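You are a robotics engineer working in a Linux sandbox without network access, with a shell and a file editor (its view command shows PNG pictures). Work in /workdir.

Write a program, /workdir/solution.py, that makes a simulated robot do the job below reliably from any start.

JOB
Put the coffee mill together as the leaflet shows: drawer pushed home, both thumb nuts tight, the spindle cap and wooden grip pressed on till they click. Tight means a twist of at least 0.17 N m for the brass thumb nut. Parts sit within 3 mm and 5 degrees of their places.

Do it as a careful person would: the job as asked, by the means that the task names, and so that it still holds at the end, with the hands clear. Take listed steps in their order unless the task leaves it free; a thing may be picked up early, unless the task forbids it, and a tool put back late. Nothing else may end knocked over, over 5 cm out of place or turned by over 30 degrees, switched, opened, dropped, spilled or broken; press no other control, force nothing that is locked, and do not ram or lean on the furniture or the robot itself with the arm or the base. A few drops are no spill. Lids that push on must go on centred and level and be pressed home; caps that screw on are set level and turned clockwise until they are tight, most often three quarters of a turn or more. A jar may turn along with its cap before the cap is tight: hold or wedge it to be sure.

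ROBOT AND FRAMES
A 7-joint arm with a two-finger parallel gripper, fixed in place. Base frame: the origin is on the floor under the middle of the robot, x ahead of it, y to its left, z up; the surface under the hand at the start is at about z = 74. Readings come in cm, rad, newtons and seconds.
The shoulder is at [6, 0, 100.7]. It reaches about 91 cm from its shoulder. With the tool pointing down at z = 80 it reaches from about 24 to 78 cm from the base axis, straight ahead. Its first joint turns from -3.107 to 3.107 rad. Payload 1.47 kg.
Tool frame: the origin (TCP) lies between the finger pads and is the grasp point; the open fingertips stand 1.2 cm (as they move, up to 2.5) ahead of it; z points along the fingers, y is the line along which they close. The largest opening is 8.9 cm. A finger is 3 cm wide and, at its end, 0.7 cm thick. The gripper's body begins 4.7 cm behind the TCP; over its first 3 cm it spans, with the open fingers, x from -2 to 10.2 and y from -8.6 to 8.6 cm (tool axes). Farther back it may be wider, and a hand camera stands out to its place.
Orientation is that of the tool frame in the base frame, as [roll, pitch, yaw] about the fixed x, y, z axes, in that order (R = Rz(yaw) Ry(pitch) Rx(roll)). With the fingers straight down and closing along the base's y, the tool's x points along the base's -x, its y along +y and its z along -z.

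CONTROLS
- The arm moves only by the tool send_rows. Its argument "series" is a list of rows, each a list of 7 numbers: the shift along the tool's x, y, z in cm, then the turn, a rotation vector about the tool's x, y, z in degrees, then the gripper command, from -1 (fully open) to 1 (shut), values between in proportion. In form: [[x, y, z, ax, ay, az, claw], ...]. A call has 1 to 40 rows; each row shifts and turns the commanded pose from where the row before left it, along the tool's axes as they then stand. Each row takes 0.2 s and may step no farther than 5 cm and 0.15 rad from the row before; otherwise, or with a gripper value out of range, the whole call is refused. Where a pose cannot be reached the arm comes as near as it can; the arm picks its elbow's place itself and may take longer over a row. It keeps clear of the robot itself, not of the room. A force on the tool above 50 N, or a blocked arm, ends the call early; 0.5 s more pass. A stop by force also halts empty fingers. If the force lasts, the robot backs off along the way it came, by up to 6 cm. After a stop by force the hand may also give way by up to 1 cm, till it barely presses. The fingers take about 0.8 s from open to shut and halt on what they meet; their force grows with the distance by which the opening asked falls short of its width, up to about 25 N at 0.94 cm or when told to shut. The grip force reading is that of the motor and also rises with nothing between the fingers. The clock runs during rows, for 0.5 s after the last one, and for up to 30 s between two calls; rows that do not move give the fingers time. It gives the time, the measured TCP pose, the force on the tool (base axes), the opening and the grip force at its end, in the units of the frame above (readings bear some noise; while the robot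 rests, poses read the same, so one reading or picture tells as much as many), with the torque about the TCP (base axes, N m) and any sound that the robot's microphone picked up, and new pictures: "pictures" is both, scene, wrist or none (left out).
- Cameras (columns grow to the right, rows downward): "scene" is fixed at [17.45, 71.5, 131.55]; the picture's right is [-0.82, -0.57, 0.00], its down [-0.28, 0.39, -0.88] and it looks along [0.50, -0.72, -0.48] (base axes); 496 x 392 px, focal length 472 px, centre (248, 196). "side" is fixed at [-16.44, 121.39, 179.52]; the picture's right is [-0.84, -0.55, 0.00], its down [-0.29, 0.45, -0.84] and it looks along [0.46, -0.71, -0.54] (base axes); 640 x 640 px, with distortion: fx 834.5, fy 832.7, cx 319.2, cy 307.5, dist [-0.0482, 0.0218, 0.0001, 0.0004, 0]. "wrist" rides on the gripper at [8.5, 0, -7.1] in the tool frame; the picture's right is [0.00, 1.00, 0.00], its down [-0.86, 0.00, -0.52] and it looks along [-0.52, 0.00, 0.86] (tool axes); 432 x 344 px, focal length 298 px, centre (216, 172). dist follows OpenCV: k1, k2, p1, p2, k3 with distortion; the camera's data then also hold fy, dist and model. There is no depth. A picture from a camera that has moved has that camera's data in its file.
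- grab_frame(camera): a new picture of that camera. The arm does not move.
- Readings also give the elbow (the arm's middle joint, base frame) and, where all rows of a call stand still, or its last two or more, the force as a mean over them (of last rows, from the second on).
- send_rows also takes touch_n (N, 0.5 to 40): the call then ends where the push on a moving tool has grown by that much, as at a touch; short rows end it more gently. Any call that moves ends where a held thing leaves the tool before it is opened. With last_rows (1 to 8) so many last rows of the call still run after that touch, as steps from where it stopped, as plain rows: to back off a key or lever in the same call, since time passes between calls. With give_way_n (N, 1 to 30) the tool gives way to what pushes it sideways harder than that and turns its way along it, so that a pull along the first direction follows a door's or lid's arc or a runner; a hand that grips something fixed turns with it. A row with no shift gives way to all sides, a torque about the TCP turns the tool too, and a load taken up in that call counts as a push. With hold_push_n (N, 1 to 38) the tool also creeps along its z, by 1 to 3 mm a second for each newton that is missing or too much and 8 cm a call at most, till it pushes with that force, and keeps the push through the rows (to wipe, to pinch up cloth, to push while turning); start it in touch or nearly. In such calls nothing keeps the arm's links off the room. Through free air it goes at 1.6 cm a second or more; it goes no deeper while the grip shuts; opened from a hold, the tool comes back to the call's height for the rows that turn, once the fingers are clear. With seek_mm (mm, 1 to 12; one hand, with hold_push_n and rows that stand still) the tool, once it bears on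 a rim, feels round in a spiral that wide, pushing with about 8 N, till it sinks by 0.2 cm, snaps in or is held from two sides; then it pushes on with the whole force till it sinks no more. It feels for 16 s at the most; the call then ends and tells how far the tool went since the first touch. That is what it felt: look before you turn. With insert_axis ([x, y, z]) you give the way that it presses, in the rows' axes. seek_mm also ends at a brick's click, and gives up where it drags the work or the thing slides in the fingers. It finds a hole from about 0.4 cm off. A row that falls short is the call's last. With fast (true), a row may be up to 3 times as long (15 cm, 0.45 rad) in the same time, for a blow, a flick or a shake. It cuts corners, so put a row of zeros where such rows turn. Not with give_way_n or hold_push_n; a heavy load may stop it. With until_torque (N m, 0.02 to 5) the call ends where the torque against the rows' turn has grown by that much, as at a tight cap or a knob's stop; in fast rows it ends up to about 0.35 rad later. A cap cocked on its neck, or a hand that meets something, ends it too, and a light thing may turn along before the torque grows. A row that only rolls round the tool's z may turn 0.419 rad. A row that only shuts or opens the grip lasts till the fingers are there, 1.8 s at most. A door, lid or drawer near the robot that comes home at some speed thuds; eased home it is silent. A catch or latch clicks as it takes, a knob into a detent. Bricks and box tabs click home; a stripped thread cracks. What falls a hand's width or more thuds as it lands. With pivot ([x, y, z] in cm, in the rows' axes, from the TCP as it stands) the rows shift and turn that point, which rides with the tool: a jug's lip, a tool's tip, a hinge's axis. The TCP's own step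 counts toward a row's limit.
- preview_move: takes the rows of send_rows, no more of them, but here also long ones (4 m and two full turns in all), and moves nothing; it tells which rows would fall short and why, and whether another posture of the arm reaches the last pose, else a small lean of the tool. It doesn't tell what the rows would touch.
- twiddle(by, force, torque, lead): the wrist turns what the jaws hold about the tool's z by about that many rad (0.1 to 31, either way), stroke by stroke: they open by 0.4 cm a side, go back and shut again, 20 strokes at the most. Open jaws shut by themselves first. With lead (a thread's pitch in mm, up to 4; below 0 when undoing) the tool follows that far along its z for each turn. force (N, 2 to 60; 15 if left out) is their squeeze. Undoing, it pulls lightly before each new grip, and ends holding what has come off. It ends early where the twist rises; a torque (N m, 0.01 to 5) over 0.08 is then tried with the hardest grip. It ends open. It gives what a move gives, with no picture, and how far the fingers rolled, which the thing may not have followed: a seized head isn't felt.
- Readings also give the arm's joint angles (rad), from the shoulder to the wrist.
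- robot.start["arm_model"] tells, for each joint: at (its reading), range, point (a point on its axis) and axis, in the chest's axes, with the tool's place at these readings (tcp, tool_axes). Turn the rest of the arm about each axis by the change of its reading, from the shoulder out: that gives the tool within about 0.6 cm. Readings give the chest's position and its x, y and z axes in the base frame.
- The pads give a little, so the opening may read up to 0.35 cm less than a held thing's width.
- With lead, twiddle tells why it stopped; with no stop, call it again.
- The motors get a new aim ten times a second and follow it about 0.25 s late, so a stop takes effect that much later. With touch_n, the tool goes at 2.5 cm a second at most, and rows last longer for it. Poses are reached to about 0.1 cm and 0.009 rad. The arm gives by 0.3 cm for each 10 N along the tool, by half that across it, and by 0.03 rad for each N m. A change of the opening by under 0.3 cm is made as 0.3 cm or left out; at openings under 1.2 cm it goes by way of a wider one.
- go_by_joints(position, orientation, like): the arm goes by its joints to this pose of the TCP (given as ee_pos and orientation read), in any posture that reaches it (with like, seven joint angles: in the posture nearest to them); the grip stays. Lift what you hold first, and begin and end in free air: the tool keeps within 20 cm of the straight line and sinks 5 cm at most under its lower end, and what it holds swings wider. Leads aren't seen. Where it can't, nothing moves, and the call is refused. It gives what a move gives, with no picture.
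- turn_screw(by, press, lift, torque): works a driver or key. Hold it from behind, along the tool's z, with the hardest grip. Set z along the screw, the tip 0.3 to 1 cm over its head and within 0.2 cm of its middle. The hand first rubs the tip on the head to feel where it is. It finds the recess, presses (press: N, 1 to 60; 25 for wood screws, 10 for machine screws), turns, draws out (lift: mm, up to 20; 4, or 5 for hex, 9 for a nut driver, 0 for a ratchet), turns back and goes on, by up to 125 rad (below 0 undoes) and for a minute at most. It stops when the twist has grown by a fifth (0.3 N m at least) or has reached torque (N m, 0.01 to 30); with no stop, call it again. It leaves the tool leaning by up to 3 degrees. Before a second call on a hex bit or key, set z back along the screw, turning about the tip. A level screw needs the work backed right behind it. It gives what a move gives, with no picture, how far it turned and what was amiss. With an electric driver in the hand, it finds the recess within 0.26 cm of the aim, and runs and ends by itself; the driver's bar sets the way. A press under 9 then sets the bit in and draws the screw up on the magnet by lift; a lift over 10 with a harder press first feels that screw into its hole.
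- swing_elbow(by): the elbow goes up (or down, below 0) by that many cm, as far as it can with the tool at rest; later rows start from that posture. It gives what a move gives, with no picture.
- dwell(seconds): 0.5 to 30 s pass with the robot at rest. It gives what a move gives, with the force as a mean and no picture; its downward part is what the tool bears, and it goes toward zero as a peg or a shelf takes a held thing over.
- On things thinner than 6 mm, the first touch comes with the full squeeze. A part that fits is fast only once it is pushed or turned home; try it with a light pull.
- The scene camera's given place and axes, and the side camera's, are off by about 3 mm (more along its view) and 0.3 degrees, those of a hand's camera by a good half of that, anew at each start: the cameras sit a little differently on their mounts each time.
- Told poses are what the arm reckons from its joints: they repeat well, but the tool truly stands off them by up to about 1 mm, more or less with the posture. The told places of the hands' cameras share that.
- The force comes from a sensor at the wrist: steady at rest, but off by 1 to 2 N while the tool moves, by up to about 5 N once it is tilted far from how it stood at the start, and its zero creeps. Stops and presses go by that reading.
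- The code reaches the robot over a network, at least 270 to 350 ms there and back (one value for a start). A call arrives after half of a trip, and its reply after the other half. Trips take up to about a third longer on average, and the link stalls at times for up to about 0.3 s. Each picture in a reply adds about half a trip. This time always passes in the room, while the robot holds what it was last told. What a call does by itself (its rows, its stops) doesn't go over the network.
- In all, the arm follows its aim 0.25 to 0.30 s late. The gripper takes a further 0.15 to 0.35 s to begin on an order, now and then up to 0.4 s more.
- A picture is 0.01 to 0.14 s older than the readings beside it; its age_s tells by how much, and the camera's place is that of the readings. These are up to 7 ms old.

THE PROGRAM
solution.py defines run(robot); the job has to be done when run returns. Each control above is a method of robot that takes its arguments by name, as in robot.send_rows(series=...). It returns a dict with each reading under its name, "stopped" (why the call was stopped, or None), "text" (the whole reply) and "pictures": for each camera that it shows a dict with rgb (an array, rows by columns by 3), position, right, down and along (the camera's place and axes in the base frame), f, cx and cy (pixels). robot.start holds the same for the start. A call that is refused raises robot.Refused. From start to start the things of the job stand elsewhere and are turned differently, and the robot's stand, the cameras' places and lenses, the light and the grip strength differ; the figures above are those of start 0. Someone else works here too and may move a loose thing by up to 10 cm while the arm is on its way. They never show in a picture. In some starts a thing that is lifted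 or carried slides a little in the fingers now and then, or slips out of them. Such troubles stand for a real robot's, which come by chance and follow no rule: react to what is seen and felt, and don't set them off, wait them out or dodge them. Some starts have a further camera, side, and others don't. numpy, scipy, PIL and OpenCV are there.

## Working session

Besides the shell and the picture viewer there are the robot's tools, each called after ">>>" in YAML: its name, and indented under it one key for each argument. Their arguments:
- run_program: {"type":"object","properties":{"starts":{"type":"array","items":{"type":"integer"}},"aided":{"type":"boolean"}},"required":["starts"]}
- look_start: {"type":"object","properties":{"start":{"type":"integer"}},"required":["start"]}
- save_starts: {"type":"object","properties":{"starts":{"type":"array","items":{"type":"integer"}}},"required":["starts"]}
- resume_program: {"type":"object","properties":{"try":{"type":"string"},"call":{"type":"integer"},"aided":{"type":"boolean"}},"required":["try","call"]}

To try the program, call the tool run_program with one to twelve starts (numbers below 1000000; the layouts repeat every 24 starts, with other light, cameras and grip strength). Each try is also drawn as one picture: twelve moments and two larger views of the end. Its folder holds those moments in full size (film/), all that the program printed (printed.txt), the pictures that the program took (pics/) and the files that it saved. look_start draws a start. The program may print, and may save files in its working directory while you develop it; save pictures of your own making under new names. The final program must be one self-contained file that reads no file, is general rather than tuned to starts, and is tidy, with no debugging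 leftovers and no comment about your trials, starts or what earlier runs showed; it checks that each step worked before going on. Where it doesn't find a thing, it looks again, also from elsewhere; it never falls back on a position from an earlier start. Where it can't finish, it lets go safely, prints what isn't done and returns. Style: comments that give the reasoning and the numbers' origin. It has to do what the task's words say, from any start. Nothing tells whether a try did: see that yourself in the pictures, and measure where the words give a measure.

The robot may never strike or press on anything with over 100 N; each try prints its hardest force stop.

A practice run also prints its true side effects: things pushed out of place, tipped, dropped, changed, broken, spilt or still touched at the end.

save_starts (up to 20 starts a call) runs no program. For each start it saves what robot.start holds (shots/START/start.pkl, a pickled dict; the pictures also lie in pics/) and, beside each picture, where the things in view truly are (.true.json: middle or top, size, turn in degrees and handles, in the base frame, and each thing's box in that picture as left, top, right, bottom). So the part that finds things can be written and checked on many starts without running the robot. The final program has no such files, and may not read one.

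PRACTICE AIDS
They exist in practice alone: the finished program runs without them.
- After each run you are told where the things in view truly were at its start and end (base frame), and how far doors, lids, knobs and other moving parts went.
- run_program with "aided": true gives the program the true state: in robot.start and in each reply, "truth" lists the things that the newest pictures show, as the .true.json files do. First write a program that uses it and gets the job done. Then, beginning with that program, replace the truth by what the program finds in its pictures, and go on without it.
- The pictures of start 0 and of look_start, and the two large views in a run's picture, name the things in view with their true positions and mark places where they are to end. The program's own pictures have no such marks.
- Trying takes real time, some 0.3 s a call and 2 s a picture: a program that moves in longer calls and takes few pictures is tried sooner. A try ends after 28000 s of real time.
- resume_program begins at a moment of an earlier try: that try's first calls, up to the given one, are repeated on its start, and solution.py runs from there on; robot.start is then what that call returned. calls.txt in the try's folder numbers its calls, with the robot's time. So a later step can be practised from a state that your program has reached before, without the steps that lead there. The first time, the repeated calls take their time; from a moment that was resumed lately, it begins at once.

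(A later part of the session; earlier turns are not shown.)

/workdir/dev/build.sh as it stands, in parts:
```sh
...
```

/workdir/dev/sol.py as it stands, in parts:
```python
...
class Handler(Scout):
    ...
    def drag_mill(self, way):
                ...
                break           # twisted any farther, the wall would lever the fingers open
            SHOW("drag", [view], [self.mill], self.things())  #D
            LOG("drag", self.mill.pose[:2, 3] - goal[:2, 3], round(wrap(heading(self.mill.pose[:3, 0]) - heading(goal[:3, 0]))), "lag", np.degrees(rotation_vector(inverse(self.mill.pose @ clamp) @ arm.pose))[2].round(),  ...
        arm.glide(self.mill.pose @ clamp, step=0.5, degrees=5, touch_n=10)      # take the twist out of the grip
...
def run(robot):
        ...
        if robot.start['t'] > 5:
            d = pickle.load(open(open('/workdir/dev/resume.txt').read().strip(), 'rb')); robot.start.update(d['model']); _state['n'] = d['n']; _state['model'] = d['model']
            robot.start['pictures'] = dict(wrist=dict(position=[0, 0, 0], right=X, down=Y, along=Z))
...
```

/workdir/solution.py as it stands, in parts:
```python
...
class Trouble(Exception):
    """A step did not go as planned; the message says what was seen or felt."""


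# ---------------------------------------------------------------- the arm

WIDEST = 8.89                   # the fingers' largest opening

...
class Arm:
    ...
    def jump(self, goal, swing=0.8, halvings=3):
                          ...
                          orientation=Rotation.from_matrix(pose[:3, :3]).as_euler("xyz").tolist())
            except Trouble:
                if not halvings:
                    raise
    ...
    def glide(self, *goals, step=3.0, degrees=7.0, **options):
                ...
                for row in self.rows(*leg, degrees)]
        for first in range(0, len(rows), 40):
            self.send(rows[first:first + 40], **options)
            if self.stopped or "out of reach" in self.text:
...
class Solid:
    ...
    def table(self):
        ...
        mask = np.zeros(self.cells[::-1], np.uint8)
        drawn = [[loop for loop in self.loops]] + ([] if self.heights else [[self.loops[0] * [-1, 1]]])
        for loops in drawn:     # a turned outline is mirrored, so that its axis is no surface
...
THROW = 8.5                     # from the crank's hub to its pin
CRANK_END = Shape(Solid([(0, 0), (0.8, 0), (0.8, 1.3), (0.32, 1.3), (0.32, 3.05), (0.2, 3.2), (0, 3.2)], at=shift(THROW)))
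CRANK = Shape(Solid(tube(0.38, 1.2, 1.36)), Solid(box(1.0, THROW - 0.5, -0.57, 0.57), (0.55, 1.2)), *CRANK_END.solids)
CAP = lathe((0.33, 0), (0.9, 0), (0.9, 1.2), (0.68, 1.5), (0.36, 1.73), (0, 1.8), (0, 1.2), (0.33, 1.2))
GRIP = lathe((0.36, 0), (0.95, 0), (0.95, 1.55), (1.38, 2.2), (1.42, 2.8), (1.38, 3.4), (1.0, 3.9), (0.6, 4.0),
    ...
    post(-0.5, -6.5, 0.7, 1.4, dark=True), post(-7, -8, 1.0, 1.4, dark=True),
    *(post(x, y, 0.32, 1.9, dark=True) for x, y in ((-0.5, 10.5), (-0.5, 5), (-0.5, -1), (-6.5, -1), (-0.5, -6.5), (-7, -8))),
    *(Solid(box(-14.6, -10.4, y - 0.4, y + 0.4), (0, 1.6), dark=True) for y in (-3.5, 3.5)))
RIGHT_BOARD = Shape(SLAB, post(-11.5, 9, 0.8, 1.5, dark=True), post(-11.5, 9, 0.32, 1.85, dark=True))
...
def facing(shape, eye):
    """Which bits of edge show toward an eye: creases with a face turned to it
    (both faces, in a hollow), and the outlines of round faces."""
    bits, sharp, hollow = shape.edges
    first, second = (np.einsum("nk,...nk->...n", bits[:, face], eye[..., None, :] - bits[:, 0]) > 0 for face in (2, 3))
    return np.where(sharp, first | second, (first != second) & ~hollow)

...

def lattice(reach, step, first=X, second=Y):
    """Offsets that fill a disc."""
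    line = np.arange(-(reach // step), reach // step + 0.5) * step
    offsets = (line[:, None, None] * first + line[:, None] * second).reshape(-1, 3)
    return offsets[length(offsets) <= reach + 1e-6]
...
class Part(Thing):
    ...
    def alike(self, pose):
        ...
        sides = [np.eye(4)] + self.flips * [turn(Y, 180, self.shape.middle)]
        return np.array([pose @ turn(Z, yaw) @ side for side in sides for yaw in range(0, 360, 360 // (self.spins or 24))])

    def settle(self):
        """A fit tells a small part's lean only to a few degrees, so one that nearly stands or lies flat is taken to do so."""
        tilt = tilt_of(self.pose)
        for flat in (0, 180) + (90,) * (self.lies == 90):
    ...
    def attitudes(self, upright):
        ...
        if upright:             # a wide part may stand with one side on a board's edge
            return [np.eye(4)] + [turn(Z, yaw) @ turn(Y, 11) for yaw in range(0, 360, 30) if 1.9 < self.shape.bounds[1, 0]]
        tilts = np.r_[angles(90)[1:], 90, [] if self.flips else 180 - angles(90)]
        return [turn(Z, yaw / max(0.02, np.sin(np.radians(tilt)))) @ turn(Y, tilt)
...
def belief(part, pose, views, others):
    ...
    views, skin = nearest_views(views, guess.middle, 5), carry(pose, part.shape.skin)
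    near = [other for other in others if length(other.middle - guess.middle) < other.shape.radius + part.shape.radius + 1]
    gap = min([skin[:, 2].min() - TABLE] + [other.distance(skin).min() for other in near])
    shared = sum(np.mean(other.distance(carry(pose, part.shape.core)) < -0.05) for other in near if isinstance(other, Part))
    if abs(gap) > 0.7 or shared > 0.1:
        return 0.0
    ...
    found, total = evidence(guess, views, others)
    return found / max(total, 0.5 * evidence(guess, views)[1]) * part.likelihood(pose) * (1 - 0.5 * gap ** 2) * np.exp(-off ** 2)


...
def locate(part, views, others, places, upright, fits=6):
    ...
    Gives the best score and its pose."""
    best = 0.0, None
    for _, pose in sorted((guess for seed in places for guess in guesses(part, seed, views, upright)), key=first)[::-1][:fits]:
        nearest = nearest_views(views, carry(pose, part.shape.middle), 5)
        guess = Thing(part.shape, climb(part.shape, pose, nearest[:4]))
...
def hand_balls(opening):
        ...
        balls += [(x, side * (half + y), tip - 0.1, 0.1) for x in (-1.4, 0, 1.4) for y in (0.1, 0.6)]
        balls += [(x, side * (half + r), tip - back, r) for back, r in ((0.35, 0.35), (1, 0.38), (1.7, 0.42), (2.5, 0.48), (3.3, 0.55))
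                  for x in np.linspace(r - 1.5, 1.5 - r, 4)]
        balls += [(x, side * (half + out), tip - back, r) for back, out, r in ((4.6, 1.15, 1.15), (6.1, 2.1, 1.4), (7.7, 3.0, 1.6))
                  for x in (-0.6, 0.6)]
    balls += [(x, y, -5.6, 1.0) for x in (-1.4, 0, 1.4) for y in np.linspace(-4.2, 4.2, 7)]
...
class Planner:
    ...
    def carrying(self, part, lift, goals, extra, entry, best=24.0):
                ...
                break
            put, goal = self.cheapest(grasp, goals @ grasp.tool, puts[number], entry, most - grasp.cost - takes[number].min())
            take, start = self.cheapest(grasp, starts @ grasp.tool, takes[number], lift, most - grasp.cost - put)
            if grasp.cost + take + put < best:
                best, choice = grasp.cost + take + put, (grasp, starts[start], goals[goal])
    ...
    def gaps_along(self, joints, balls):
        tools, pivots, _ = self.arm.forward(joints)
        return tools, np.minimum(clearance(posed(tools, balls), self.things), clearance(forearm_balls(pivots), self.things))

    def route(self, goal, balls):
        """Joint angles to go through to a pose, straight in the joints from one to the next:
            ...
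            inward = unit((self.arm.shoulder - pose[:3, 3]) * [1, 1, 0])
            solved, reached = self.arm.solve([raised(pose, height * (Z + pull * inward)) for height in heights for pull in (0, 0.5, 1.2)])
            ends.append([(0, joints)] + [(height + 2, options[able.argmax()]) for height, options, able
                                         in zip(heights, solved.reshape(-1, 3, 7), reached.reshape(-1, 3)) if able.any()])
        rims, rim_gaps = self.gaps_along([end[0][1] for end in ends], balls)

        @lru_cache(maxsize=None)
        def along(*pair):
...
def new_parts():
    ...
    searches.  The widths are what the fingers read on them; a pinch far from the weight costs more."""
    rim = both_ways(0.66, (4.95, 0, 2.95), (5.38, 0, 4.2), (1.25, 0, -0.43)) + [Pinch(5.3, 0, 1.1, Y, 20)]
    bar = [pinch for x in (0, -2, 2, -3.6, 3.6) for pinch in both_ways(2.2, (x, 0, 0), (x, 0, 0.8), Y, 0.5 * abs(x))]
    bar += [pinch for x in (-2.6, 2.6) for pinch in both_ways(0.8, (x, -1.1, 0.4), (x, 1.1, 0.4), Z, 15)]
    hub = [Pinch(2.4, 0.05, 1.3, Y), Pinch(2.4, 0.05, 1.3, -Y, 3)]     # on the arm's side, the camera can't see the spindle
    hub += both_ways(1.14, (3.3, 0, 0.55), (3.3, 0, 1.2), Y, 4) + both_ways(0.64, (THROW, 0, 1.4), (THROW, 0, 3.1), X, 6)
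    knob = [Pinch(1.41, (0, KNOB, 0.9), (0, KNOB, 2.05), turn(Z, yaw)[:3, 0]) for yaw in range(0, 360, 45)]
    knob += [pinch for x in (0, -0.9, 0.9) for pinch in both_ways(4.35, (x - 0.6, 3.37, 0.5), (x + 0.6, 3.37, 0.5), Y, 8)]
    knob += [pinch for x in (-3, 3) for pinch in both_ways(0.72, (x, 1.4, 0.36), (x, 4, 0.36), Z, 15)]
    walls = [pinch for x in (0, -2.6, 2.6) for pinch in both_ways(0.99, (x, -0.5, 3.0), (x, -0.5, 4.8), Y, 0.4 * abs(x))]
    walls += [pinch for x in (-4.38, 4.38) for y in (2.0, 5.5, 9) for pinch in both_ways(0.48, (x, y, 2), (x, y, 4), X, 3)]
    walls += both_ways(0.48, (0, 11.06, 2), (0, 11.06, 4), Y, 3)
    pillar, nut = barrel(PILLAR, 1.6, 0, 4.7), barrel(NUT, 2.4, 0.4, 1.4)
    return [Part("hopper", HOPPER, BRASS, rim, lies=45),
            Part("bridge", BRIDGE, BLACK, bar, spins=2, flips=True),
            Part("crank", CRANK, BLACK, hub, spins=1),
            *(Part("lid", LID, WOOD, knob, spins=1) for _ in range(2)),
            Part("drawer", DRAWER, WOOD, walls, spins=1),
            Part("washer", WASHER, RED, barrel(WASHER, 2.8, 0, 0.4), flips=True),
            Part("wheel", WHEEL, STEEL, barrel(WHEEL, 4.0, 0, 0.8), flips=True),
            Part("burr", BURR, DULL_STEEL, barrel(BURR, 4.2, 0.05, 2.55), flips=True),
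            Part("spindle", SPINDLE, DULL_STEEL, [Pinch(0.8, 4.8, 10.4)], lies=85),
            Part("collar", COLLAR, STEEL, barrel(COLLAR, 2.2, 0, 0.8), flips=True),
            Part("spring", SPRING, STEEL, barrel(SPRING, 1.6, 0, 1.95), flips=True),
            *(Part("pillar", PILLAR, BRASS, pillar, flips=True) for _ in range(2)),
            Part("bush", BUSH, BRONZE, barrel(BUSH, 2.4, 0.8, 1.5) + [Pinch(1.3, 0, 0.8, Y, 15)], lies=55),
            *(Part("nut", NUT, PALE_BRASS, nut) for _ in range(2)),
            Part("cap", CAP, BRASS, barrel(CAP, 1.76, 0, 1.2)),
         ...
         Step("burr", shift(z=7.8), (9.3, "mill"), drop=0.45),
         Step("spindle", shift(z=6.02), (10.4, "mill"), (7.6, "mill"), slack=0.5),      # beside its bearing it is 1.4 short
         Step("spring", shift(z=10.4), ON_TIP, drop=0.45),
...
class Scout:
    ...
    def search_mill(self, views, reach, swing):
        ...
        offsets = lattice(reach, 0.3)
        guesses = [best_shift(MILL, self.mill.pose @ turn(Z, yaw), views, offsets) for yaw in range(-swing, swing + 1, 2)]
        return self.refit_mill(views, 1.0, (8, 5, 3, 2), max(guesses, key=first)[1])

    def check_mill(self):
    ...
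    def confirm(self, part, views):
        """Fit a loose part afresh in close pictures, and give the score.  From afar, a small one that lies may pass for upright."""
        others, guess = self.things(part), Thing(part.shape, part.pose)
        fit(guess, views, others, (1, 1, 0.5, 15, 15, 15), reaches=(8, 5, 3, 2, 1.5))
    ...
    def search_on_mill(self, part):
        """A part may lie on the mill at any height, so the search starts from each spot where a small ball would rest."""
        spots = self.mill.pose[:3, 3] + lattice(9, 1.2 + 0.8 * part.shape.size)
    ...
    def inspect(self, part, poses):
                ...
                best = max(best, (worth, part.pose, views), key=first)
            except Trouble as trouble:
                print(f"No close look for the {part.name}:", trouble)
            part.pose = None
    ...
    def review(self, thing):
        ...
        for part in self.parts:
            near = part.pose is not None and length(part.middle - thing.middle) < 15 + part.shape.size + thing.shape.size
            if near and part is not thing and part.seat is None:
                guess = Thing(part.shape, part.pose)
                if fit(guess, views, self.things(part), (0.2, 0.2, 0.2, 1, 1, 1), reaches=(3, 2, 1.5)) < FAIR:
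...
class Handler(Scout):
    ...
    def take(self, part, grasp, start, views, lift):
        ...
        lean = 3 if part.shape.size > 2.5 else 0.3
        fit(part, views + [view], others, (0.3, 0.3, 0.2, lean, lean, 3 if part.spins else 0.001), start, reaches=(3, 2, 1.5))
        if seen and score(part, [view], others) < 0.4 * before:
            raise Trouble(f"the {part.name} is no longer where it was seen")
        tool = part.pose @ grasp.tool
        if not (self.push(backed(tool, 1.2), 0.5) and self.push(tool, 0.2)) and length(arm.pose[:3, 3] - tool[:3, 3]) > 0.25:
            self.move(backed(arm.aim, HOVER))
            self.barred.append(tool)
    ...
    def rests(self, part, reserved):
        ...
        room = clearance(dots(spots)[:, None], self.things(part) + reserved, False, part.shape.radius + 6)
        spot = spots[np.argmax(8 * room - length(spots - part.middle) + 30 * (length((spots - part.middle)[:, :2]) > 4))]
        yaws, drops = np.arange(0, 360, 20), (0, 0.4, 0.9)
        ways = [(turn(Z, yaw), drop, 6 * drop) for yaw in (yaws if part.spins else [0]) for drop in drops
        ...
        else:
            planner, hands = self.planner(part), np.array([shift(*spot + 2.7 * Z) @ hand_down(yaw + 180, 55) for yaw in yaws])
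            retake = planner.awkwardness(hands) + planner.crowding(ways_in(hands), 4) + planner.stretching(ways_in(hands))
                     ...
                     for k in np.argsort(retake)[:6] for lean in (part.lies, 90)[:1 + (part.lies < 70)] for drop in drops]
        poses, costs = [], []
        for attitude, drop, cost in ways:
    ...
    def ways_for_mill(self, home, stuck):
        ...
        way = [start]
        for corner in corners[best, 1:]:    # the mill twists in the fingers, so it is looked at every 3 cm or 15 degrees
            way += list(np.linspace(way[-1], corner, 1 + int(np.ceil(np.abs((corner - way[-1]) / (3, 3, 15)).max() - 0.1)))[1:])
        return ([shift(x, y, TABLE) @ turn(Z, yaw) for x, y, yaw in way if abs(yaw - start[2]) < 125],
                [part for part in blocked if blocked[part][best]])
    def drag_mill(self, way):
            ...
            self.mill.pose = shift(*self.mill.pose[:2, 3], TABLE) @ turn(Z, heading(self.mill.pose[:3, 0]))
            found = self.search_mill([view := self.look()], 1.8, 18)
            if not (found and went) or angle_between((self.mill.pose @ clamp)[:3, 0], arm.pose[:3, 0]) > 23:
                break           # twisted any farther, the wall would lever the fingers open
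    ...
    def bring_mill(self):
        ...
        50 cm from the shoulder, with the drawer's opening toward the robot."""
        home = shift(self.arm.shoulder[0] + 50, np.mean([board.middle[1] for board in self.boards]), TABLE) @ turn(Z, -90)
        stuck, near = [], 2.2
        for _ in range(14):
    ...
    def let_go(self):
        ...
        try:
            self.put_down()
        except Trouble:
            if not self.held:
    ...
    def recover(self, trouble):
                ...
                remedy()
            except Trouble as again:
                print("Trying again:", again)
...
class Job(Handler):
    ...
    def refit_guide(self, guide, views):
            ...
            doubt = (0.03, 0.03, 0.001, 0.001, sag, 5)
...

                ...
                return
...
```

```bash
cd /workdir && cat > tmp/e2.py <<'E'
import sys; sys.path.insert(0,'/workdir/dev')
from ed import *
sub('c','''CRANK_END = Shape(Solid([(0, 0), (0.8, 0), (0.8, 1.3), (0.32, 1.3), (0.32, 3.05), (0.2, 3.2), (0, 3.2)], at=shift(THROW)))
''','''CRANK_END = Shape(Solid([(0, 0), (0.8, 0), (0.8, 1.3), (0.32, 1.3), (0.32, 3.05), (0.2, 3.2), (0, 3.2)],
                        at=shift(THROW)))
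''')
sub('c','''    *(post(x, y, 0.32, 1.9, dark=True) for x, y in ((-0.5, 10.5),''','''    *(post(x, y, 0.32, 1.9, dark=True)
      for x, y in ((-0.5, 10.5),''')
sub('c','''drawn = [[loop for loop in self.loops]] +''','''drawn = [self.loops] +''')
sub('e','''        return np.array([pose @ turn(Z, yaw) @ side for side in sides for yaw in range(0, 360, 360 // (self.spins or 24))])
''','''        yaws = range(0, 360, 360 // (self.spins or 24))
        return np.array([pose @ turn(Z, yaw) @ side for side in sides for yaw in yaws])
''')
sub('e','''"""A fit tells a small part's lean only to a few degrees, so one that nearly stands or lies flat is taken to do so."""''',
'''"""A fit tells a small part's lean only to a few degrees, so one that nearly
        stands or lies flat is taken to do so."""''')
sub('e','''            return [np.eye(4)] + [turn(Z, yaw) @ turn(Y, 11) for yaw in range(0, 360, 30) if 1.9 < self.shape.bounds[1, 0]]
''','''            wide = self.shape.bounds[1, 0] > 1.9
            return [np.eye(4)] + [turn(Z, yaw) @ turn(Y, 11) for yaw in range(0, 360, 30) if wide]
''')
sub('e','''    near = [other for other in others if length(other.middle - guess.middle) < other.shape.radius + part.shape.radius + 1]
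''','''    near = [other for other in others
            if length(other.middle - guess.middle) < other.shape.radius + part.shape.radius + 1]
''')
sub('e','''    shared = sum(np.mean(other.distance(carry(pose, part.shape.core)) < -0.05) for other in near if isinstance(other, Part))
''','''    core = carry(pose, part.shape.core)
    shared = sum(np.mean(other.distance(core) < -0.05) for other in near if isinstance(other, Part))
''')
sub('e','''    return found / max(total, 0.5 * evidence(guess, views)[1]) * part.likelihood(pose) * (1 - 0.5 * gap ** 2) * np.exp(-off ** 2)
''','''    share = found / max(total, 0.5 * evidence(guess, views)[1])
    return share * part.likelihood(pose) * (1 - 0.5 * gap ** 2) * np.exp(-off ** 2)
''')
sub('e','''    best = 0.0, None
    for _, pose in sorted((guess for seed in places for guess in guesses(part, seed, views, upright)), key=first)[::-1][:fits]:
''','''    best, rough = (0.0, None), [guess for seed in places for guess in guesses(part, seed, views, upright)]
    for _, pose in sorted(rough, key=first)[::-1][:fits]:
''')
sub('f','''        balls += [(x, side * (half + r), tip - back, r) for back, r in ((0.35''','''        balls += [(x, side * (half + r), tip - back, r)
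                  for back, r in ((0.35''')
sub('f','''        balls += [(x, side * (half + out), tip - back, r) for back, out, r in ((4.6, 1.15, 1.15), (6.1, 2.1, 1.4), (7.7, 3.0, 1.6))
                  for x in (-0.6, 0.6)]''','''        balls += [(x, side * (half + out), tip - back, r)
                  for back, out, r in ((4.6, 1.15, 1.15), (6.1, 2.1, 1.4), (7.7, 3.0, 1.6)) for x in (-0.6, 0.6)]''')
sub('f','''            put, goal = self.cheapest(grasp, goals @ grasp.tool, puts[number], entry, most - grasp.cost - takes[number].min())
            take, start = self.cheapest(grasp, starts @ grasp.tool, takes[number], lift, most - grasp.cost - put)
''','''            most -= grasp.cost
            put, goal = self.cheapest(grasp, goals @ grasp.tool, puts[number], entry, most - takes[number].min())
            take, start = self.cheapest(grasp, starts @ grasp.tool, takes[number], lift, most - put)
''')
sub('f','''        return tools, np.minimum(clearance(posed(tools, balls), self.things), clearance(forearm_balls(pivots), self.things))
''','''        return tools, np.minimum(clearance(posed(tools, balls), self.things),
                                 clearance(forearm_balls(pivots), self.things))
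''')
sub('f','''            solved, reached = self.arm.solve([raised(pose, height * (Z + pull * inward)) for height in heights for pull in (0, 0.5, 1.2)])
            ends.append([(0, joints)] + [(height + 2, options[able.argmax()]) for height, options, able
                                         in zip(heights, solved.reshape(-1, 3, 7), reached.reshape(-1, 3)) if able.any()])
''','''            solved, reached = self.arm.solve([raised(pose, height * (Z + pull * inward))
                                              for height in heights for pull in (0, 0.5, 1.2)])
            rungs = zip(heights, solved.reshape(-1, 3, 7), reached.reshape(-1, 3))
            ends.append([(0, joints)] + [(height + 2, options[able.argmax()])
                                         for height, options, able in rungs if able.any()])
''')
between('g','''    rim = both_ways(0.66''','''    pillar, nut =''','''    rim = both_ways(0.66, (4.95, 0, 2.95), (5.38, 0, 4.2), (1.25, 0, -0.43)) + [Pinch(5.3, 0, 1.1, Y, 20)]

    bar = []
    for x in (0, -2, 2, -3.6, 3.6):
        bar += both_ways(2.2, (x, 0, 0), (x, 0, 0.8), Y, 0.5 * abs(x))
    for x in (-2.6, 2.6):
        bar += both_ways(0.8, (x, -1.1, 0.4), (x, 1.1, 0.4), Z, 15)

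    hub = [Pinch(2.4, 0.05, 1.3, Y), Pinch(2.4, 0.05, 1.3, -Y, 3)]     # from the arm's side the spindle is hidden
    hub += both_ways(1.14, (3.3, 0, 0.55), (3.3, 0, 1.2), Y, 4)
    hub += both_ways(0.64, (THROW, 0, 1.4), (THROW, 0, 3.1), X, 6)

    knob = [Pinch(1.41, (0, KNOB, 0.9), (0, KNOB, 2.05), turn(Z, yaw)[:3, 0]) for yaw in range(0, 360, 45)]
    for x in (0, -0.9, 0.9):
        knob += both_ways(4.35, (x - 0.6, 3.37, 0.5), (x + 0.6, 3.37, 0.5), Y, 8)
    for x in (-3, 3):
        knob += both_ways(0.72, (x, 1.4, 0.36), (x, 4, 0.36), Z, 15)

    walls = []
    for x in (0, -2.6, 2.6):
        walls += both_ways(0.99, (x, -0.5, 3.0), (x, -0.5, 4.8), Y, 0.4 * abs(x))
    for x, y in itertools.product((-4.38, 4.38), (2.0, 5.5, 9)):
        walls += both_ways(0.48, (x, y, 2), (x, y, 4), X, 3)
    walls += both_ways(0.48, (0, 11.06, 2), (0, 11.06, 4), Y, 3)

''')
sub('g','''slack=0.5),      # beside its bearing it is 1.4 short''','''slack=0.5),  # off its bearing it is 1.4 short''')
sub('h','''        guesses = [best_shift(MILL, self.mill.pose @ turn(Z, yaw), views, offsets) for yaw in range(-swing, swing + 1, 2)]
        return self.refit_mill(views, 1.0, (8, 5, 3, 2), max(guesses, key=first)[1])
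''','''        _, guess = max((best_shift(MILL, self.mill.pose @ turn(Z, yaw), views, offsets)
                        for yaw in range(-swing, swing + 1, 2)), key=first)
        return self.refit_mill(views, 1.0, (8, 5, 3, 2), guess)
''')
sub('h','''"""Fit a loose part afresh in close pictures, and give the score.  From afar, a small one that lies may pass for upright."""''',
'''"""Fit a loose part afresh in close pictures, and give the score.
        From afar, a small one that lies may pass for upright."""''')
sub('h','''"""A part may lie on the mill at any height, so the search starts from each spot where a small ball would rest."""''',
'''"""A part may lie on the mill at any height, so it is sought wherever a small ball would rest."""''')
sub('h','''            near = part.pose is not None and length(part.middle - thing.middle) < 15 + part.shape.size + thing.shape.size
            if near and part is not thing and part.seat is None:
''','''            loose = part is not thing and part.pose is not None and part.seat is None
            if loose and length(part.middle - thing.middle) < 15 + part.shape.size + thing.shape.size:
''')
sub('i','''        fit(part, views + [view], others, (0.3, 0.3, 0.2, lean, lean, 3 if part.spins else 0.001), start, reaches=(3, 2, 1.5))
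''','''        doubt = (0.3, 0.3, 0.2, lean, lean, 3 if part.spins else 0.001)
        fit(part, views + [view], others, doubt, start, reaches=(3, 2, 1.5))
''')
sub('i','''        if not (self.push(backed(tool, 1.2), 0.5) and self.push(tool, 0.2)) and length(arm.pose[:3, 3] - tool[:3, 3]) > 0.25:
''','''        arrived = self.push(backed(tool, 1.2), 0.5) and self.push(tool, 0.2)
        if not arrived and length(arm.pose[:3, 3] - tool[:3, 3]) > 0.25:
''')
sub('i','''        spot = spots[np.argmax(8 * room - length(spots - part.middle) + 30 * (length((spots - part.middle)[:, :2]) > 4))]
''','''        elsewhere = length((spots - part.middle)[:, :2]) > 4
        spot = spots[np.argmax(8 * room - length(spots - part.middle) + 30 * elsewhere)]
''')
between('i','''            planner, hands = self.planner(part), np.array''','''        poses, costs = [], []''','''            planner = self.planner(part)
            hands = np.array([shift(*spot + 2.7 * Z) @ hand_down(yaw + 180, 55) for yaw in yaws])
            paths = ways_in(hands)
            retake = planner.awkwardness(hands) + planner.crowding(paths, 4) + planner.stretching(paths)
            leans = (part.lies, 90) if part.lies < 70 else (part.lies,)
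            ways += [(turn(Z, yaws[k]) @ turn(Y, lean), drop, min(retake[k], 30) + 6 + 6 * drop + 10 * part.moves)
                     for k in np.argsort(retake)[:6] for lean in leans for drop in drops]
''')
sub('i','''        for corner in corners[best, 1:]:    # the mill twists in the fingers, so it is looked at every 3 cm or 15 degrees
            way += list(np.linspace(way[-1], corner, 1 + int(np.ceil(np.abs((corner - way[-1]) / (3, 3, 15)).max() - 0.1)))[1:])
''','''        for corner in corners[best, 1:]:    # it twists in the fingers, so it is looked at every 3 cm or 15 degrees
            count = int(np.ceil(np.abs((corner - way[-1]) / (3, 3, 15)).max() - 0.1))
            way += list(np.linspace(way[-1], corner, 1 + count)[1:])
''')
sub('i','''        home = shift(self.arm.shoulder[0] + 50, np.mean([board.middle[1] for board in self.boards]), TABLE) @ turn(Z, -90)
''','''        between = np.mean([board.middle[1] for board in self.boards])
        home = shift(self.arm.shoulder[0] + 50, between, TABLE) @ turn(Z, -90)
''')
sub('j','''        guesses = [Thing(part.shape, start) for start in starts]
        scores = [fit(guess, views, others, doubt, self.mill.pose, (4, 2.5, 2, 1.5), pivot=np.zeros(3)) for guess in guesses]
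''','''        fits = [Thing(part.shape, start) for start in starts]
        scores = [fit(guess, views, others, doubt, self.mill.pose, (4, 2.5, 2, 1.5), pivot=np.zeros(3))
                  for guess in fits]
''')
sub('j','''part.pose = guesses[np.argmax(''','''part.pose = fits[np.argmax(''')
sub('j','''            if length(self.held.pose[:3, 3] - carry(self.mill.pose, step.seat[:3, 3])) < 6.5:   # the roof keeps it from tipping
                return
''','''            if length(self.held.pose[:3, 3] - carry(self.mill.pose, step.seat[:3, 3])) < 6.5:
                return                          # from here on the roof keeps it from tipping
''')
sub('j','''            for start in (part.pose, seat, best_shift(part.shape, seat, views, np.arange(-0.2, 9, 0.1)[:, None] * way)[1]):
                guess = Thing(part.shape, start)
                found.append((fit(guess, views, others, (0.4, 0.4, 0.4, 5, 5, 5 if part.spins else 0.001), start), guess.pose))
''','''            _, stuck = best_shift(part.shape, seat, views, np.arange(-0.2, 9, 0.1)[:, None] * way)
            for start in (part.pose, seat, stuck):
                guess, doubt = Thing(part.shape, start), (0.4, 0.4, 0.4, 5, 5, 5 if part.spins else 0.001)
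                found.append((fit(guess, views, others, doubt, start), guess.pose))
''')
sub('j','''                part.pose = pose if part.name in WOBBLY else raised(seat, carry(pose, part.shape.middle) - carry(seat, part.shape.middle))
''','''                flat = raised(seat, carry(pose, part.shape.middle) - carry(seat, part.shape.middle))
                part.pose = pose if part.name in WOBBLY else flat
''')
sub('j','''        planner.things = [Thing(SPINDLE, self.mill.pose @ thing.seat) if thing.shape is SPINDLE and thing.seat is not None
                          else thing for thing in planner.things]   # a leaning spindle gives way
''','''        for number, thing in enumerate(planner.things):
            if thing.shape is SPINDLE and thing.seat is not None:       # a leaning spindle gives way
                planner.things[number] = Thing(SPINDLE, self.mill.pose @ thing.seat)
''')
sub('j','''"""Pressing the cap and the grip may have turned the crank.  Lead it back with the fingers loosely round the grip."""''',
'''"""Pressing the cap and the grip may have turned the crank.
        Lead it back with the fingers loosely round the grip."""''')
E
python tmp/e2.py; bash dev/build.sh final; awk 'length>120 {print NR": "$0}' solution.py
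cat > tmp/unused.py <<'E'
import ast,re,collections
s=open('/workdir/solution.py').read(); t=ast.parse(s)
words=collections.Counter(re.findall(r'[A-Za-z_]\w*',re.sub(r'""".*?"""|#.*?\n','\n',s,flags=re.S)))
for n in ast.walk(t):
    if isinstance(n,(ast.FunctionDef,ast.ClassDef)) and words[n.name]<2: print('unused',n.name)
    if isinstance(n,ast.FunctionDef):
        st={x.id for x in ast.walk(n) if isinstance(x,ast.Name) and isinstance(x.ctx,ast.Store)}|{a.arg for a in n.args.args}
        ld={x.id for x in ast.walk(n) if isinstance(x,ast.Name) and isinstance(x.ctx,ast.Load)}
        if st-ld-{'_','self'}: print(n.name,'unread',st-ld-{'_','self'})
for n in t.body:
    if isinstance(n,ast.Assign):
        for x in ast.walk(n):
            if isinstance(x,ast.Name) and isinstance(x.ctx,ast.Store) and words[x.id]<2: print('const',x.id)
at=collections.defaultdict(set)
for n in ast.walk(t):
    if isinstance(n,ast.Attribute): at[n.attr].add(type(n.ctx).__name__)
print([a for a in at if at[a]=={'Store'}])
import builtins
top={x.id for n in t.body if isinstance(n,ast.Assign) for x in ast.walk(n) if isinstance(x,ast.Name) and isinstance(x.ctx,ast.Store)}|{n.name for n in t.body if isinstance(n,(ast.FunctionDef,ast.ClassDef))}|{(a.asname or a.name) for n in t.body if isinstance(n,(ast.Import,ast.ImportFrom)) for a in n.names}
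for f in [n for n in ast.walk(t) if isinstance(n,ast.FunctionDef) and n.col_offset<=4]:
    loc={x.id for x in ast.walk(f) if isinstance(x,ast.Name) and isinstance(x.ctx,ast.Store)}|{x.arg for x in ast.walk(f) if isinstance(x,ast.arg)}|{x.name for x in ast.walk(f) if isinstance(x,(ast.FunctionDef,ast.ExceptHandler))}
    und={x.id for x in ast.walk(f) if isinstance(x,ast.Name)}-loc-top-set(dir(builtins))
    if und: print('undefined',f.name,und)
    if (loc-{f.name})&top: print('shadows',f.name,(loc-{f.name})&top)
E
python tmp/unused.py; grep -n "LOG\|SHOW\|CHECKPOINT\|#D" solution.py
```

```text
unused run
drag_mill unread {'view'}
press unread {'step'}
[]
shadows shift {'y', 'x'}
shadows angle_between {'a'}
shadows hand_down {'yaw'}
shadows arc {'angles', 'y', 'x', 'radius'}
shadows post {'y', 'x', 'radius'}
shadows hidden {'radius'}
shadows facing {'first'}
shadows lattice {'first'}
shadows find_boards {'yaw'}
shadows find_mill {'yaw'}
shadows hand_balls {'y', 'x'}
shadows grasps_on {'x'}
shadows nip_depths {'y', 'x'}
shadows new_parts {'yaw', 'y', 'x'}
shadows forward {'angle'}
shadows glide {'first'}
shadows distance {'y', 'x'}
shadows edges {'angles', 'a'}
shadows edges {'angle', 'a'}
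shadows keyed {'y', 'x'}
undefined in_line {'middle', 'spread', 'sight'}
shadows in_line {'radius'}
shadows alike {'yaw'}
shadows attitudes {'yaw', 'angles'}
undefined settle {'views', 'things', 'hopes'}
shadows route {'a'}
shadows survey {'radius'}
shadows look_at {'yaw'}
shadows search_mill {'yaw'}
shadows rests {'yaw'}
shadows plan_rake {'angle'}
shadows rake {'yaw', 'x'}
shadows ways_for_mill {'yaw', 'y', 'x'}
shadows drag_mill {'yaw'}
shadows bring_mill {'y'}
shadows refit_guide {'yaw', 'y', 'x'}
shadows circle {'angle', 'radius'}
shadows lower {'radius'}
shadows tighten {'angle'}
shadows aim_crank {'angle'}
shadows right_spindle {'yaw'}
```

```bash
cd /workdir && cat > tmp/e3.py <<'E'
import sys; sys.path.insert(0,'/workdir/dev')
from ed import *
sub('a','''    """A step did not go as planned; the message says what was seen or felt."""
''','''    """A step did not go as planned; the message says what was seen or felt."""


# A fit to a picture that shows nothing of use fails inside numpy; that calls for another try as well.
TROUBLES = Trouble, ValueError, IndexError
''')
sub('b','''        for first in range(0, len(rows), 40):
            self.send(rows[first:first + 40], **options)''','''        for done in range(0, len(rows), 40):
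            self.send(rows[done:done + 40], **options)''')
sub('d','''    first, second = (np.einsum("nk,...nk->...n", bits[:, face], eye[..., None, :] - bits[:, 0]) > 0 for face in (2, 3))
    return np.where(sharp, first | second, (first != second) & ~hollow)''','''    one, other = (np.einsum("nk,...nk->...n", bits[:, face], eye[..., None, :] - bits[:, 0]) > 0 for face in (2, 3))
    return np.where(sharp, one | other, (one != other) & ~hollow)''')
sub('d','''    """Which bits of edge show toward an eye: creases with a face turned to it
    (both faces, in a hollow), and the outlines of round faces."""''','''    """Which bits of edge show toward an eye: creases with a face
    turned to it, and the outlines of round faces that bulge outward."""''')
sub('e','''def lattice(reach, step, first=X, second=Y):
    """Offsets that fill a disc."""''','''def lattice(reach, step, right=X, up=Y):
    """Offsets that fill a disc in the plane of two directions."""''')
sub('e','''* first + line[:, None] * second)''','''* right + line[:, None] * up)''')
sub('i','''            found = self.search_mill([view := self.look()], 1.8, 18)
''','''            found = self.search_mill([self.look()], 1.8, 18)
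''')
sub('i','''            SHOW("drag", [view], [self.mill], self.things())  #D
''','')
sub('i','''            except Trouble as trouble:
                self.recover(trouble)''','''            except TROUBLES as trouble:
                self.recover(trouble)''')
sub('i','''            self.put_down()
        except Trouble:''','''            self.put_down()
        except TROUBLES:''')
sub('i','''            except Trouble as again:''','''            except TROUBLES as again:''')
sub('h','''            except Trouble as trouble:
                print(f"No close''','''            except TROUBLES as trouble:
                print(f"No close''')
sub('h','''                except Trouble as trouble:
                    print(f"A search''','''                except TROUBLES as trouble:
                    print(f"A search''')
sub('j','''        except Trouble:
            if self.held and step.gates''','''        except TROUBLES:
            if self.held and step.gates''')
sub('j','''            except Trouble as trouble:
                self.recover(trouble)''','''            except TROUBLES as trouble:
                self.recover(trouble)''')
sub('j','''        except Trouble as trouble:
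            print("The hand stays''','''        except TROUBLES as trouble:
            print("The hand stays''')
sub('j','''        except Trouble as trouble:
            print("Trying again:", trouble)''','''        except TROUBLES as trouble:
            print("Trying again:", trouble)''')
sub('j','''    except Trouble as trouble:
        print(f"Stopped''','''    except TROUBLES as trouble:
        print(f"Stopped''')
E
python tmp/e3.py; bash dev/build.sh final; python tmp/unused.py | grep -v shadows; grep -n "except\|suppress" solution.py; sed -n '/^def find_parts/,/^# ----/p' solution.py; python -c "import solution"
```

```text
unused run
press unread {'step'}
[]
undefined in_line {'sight', 'spread', 'middle'}
undefined settle {'things', 'hopes', 'views'}
11:from contextlib import suppress
145:        except self.robot.Refused as refusal:
200:            except Trouble:
1276:        # Straight rows would flip the wrist where its middle joint passes through zero, except in the arm's own plane.
1350:            # The arm cuts corners, so a way keeps 2 cm clear, except right above an end that is itself tighter.
1545:            with suppress(Trouble):
1692:            except TROUBLES as trouble:
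1716:                except TROUBLES as trouble:
2037:            except TROUBLES as trouble:
2045:        except TROUBLES:
2057:            except TROUBLES as again:
2377:        except TROUBLES:
2407:            except TROUBLES as trouble:
2454:        except TROUBLES as trouble:
2463:        except TROUBLES as trouble:
2479:    except TROUBLES as trouble:
def find_parts(parts, views, things, homes):
    """Give each of these parts its pose, if the pictures show it.  The clear cases
    are settled first, so that a doubtful one can't take the place of another part."""
    things, hopes = list(things), {part: (0.0, None) for part in parts}

    def settle(part, least):
        if hopes[part][0] > least:
            hopes[part] = belief(part, hopes[part][1], views, things), hopes[part][1]
        if hopes[part][0] > least:
            part.pose = hopes.pop(part)[1]
            things.append(part)

    for upright, least in ((True, SURE), (True, SURE - 0.08), (False, SURE)):
        for part in list(hopes):
            count = int(np.clip((28 if upright else 12) / part.shape.size, 3, 14))
            places = seeds(part, views, things, TABLE + 1.5, homes, count)
            hopes[part] = max(hopes[part], locate(part, views, things, places, upright), key=first)
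            settle(part, least if part.shape.size > 4 else SURE)    # a long outline seldom fits by chance
    for part in sorted(hopes, key=lambda part: -hopes[part][0]):
        settle(part, FAIR)


# ---------------------------------------------------------------- keeping clear
```

```bash
cd /workdir && grep -n "\.force\|planner\.cost\|\.asked\|truth\|open(" solution.py
```

```text
(no output)
```

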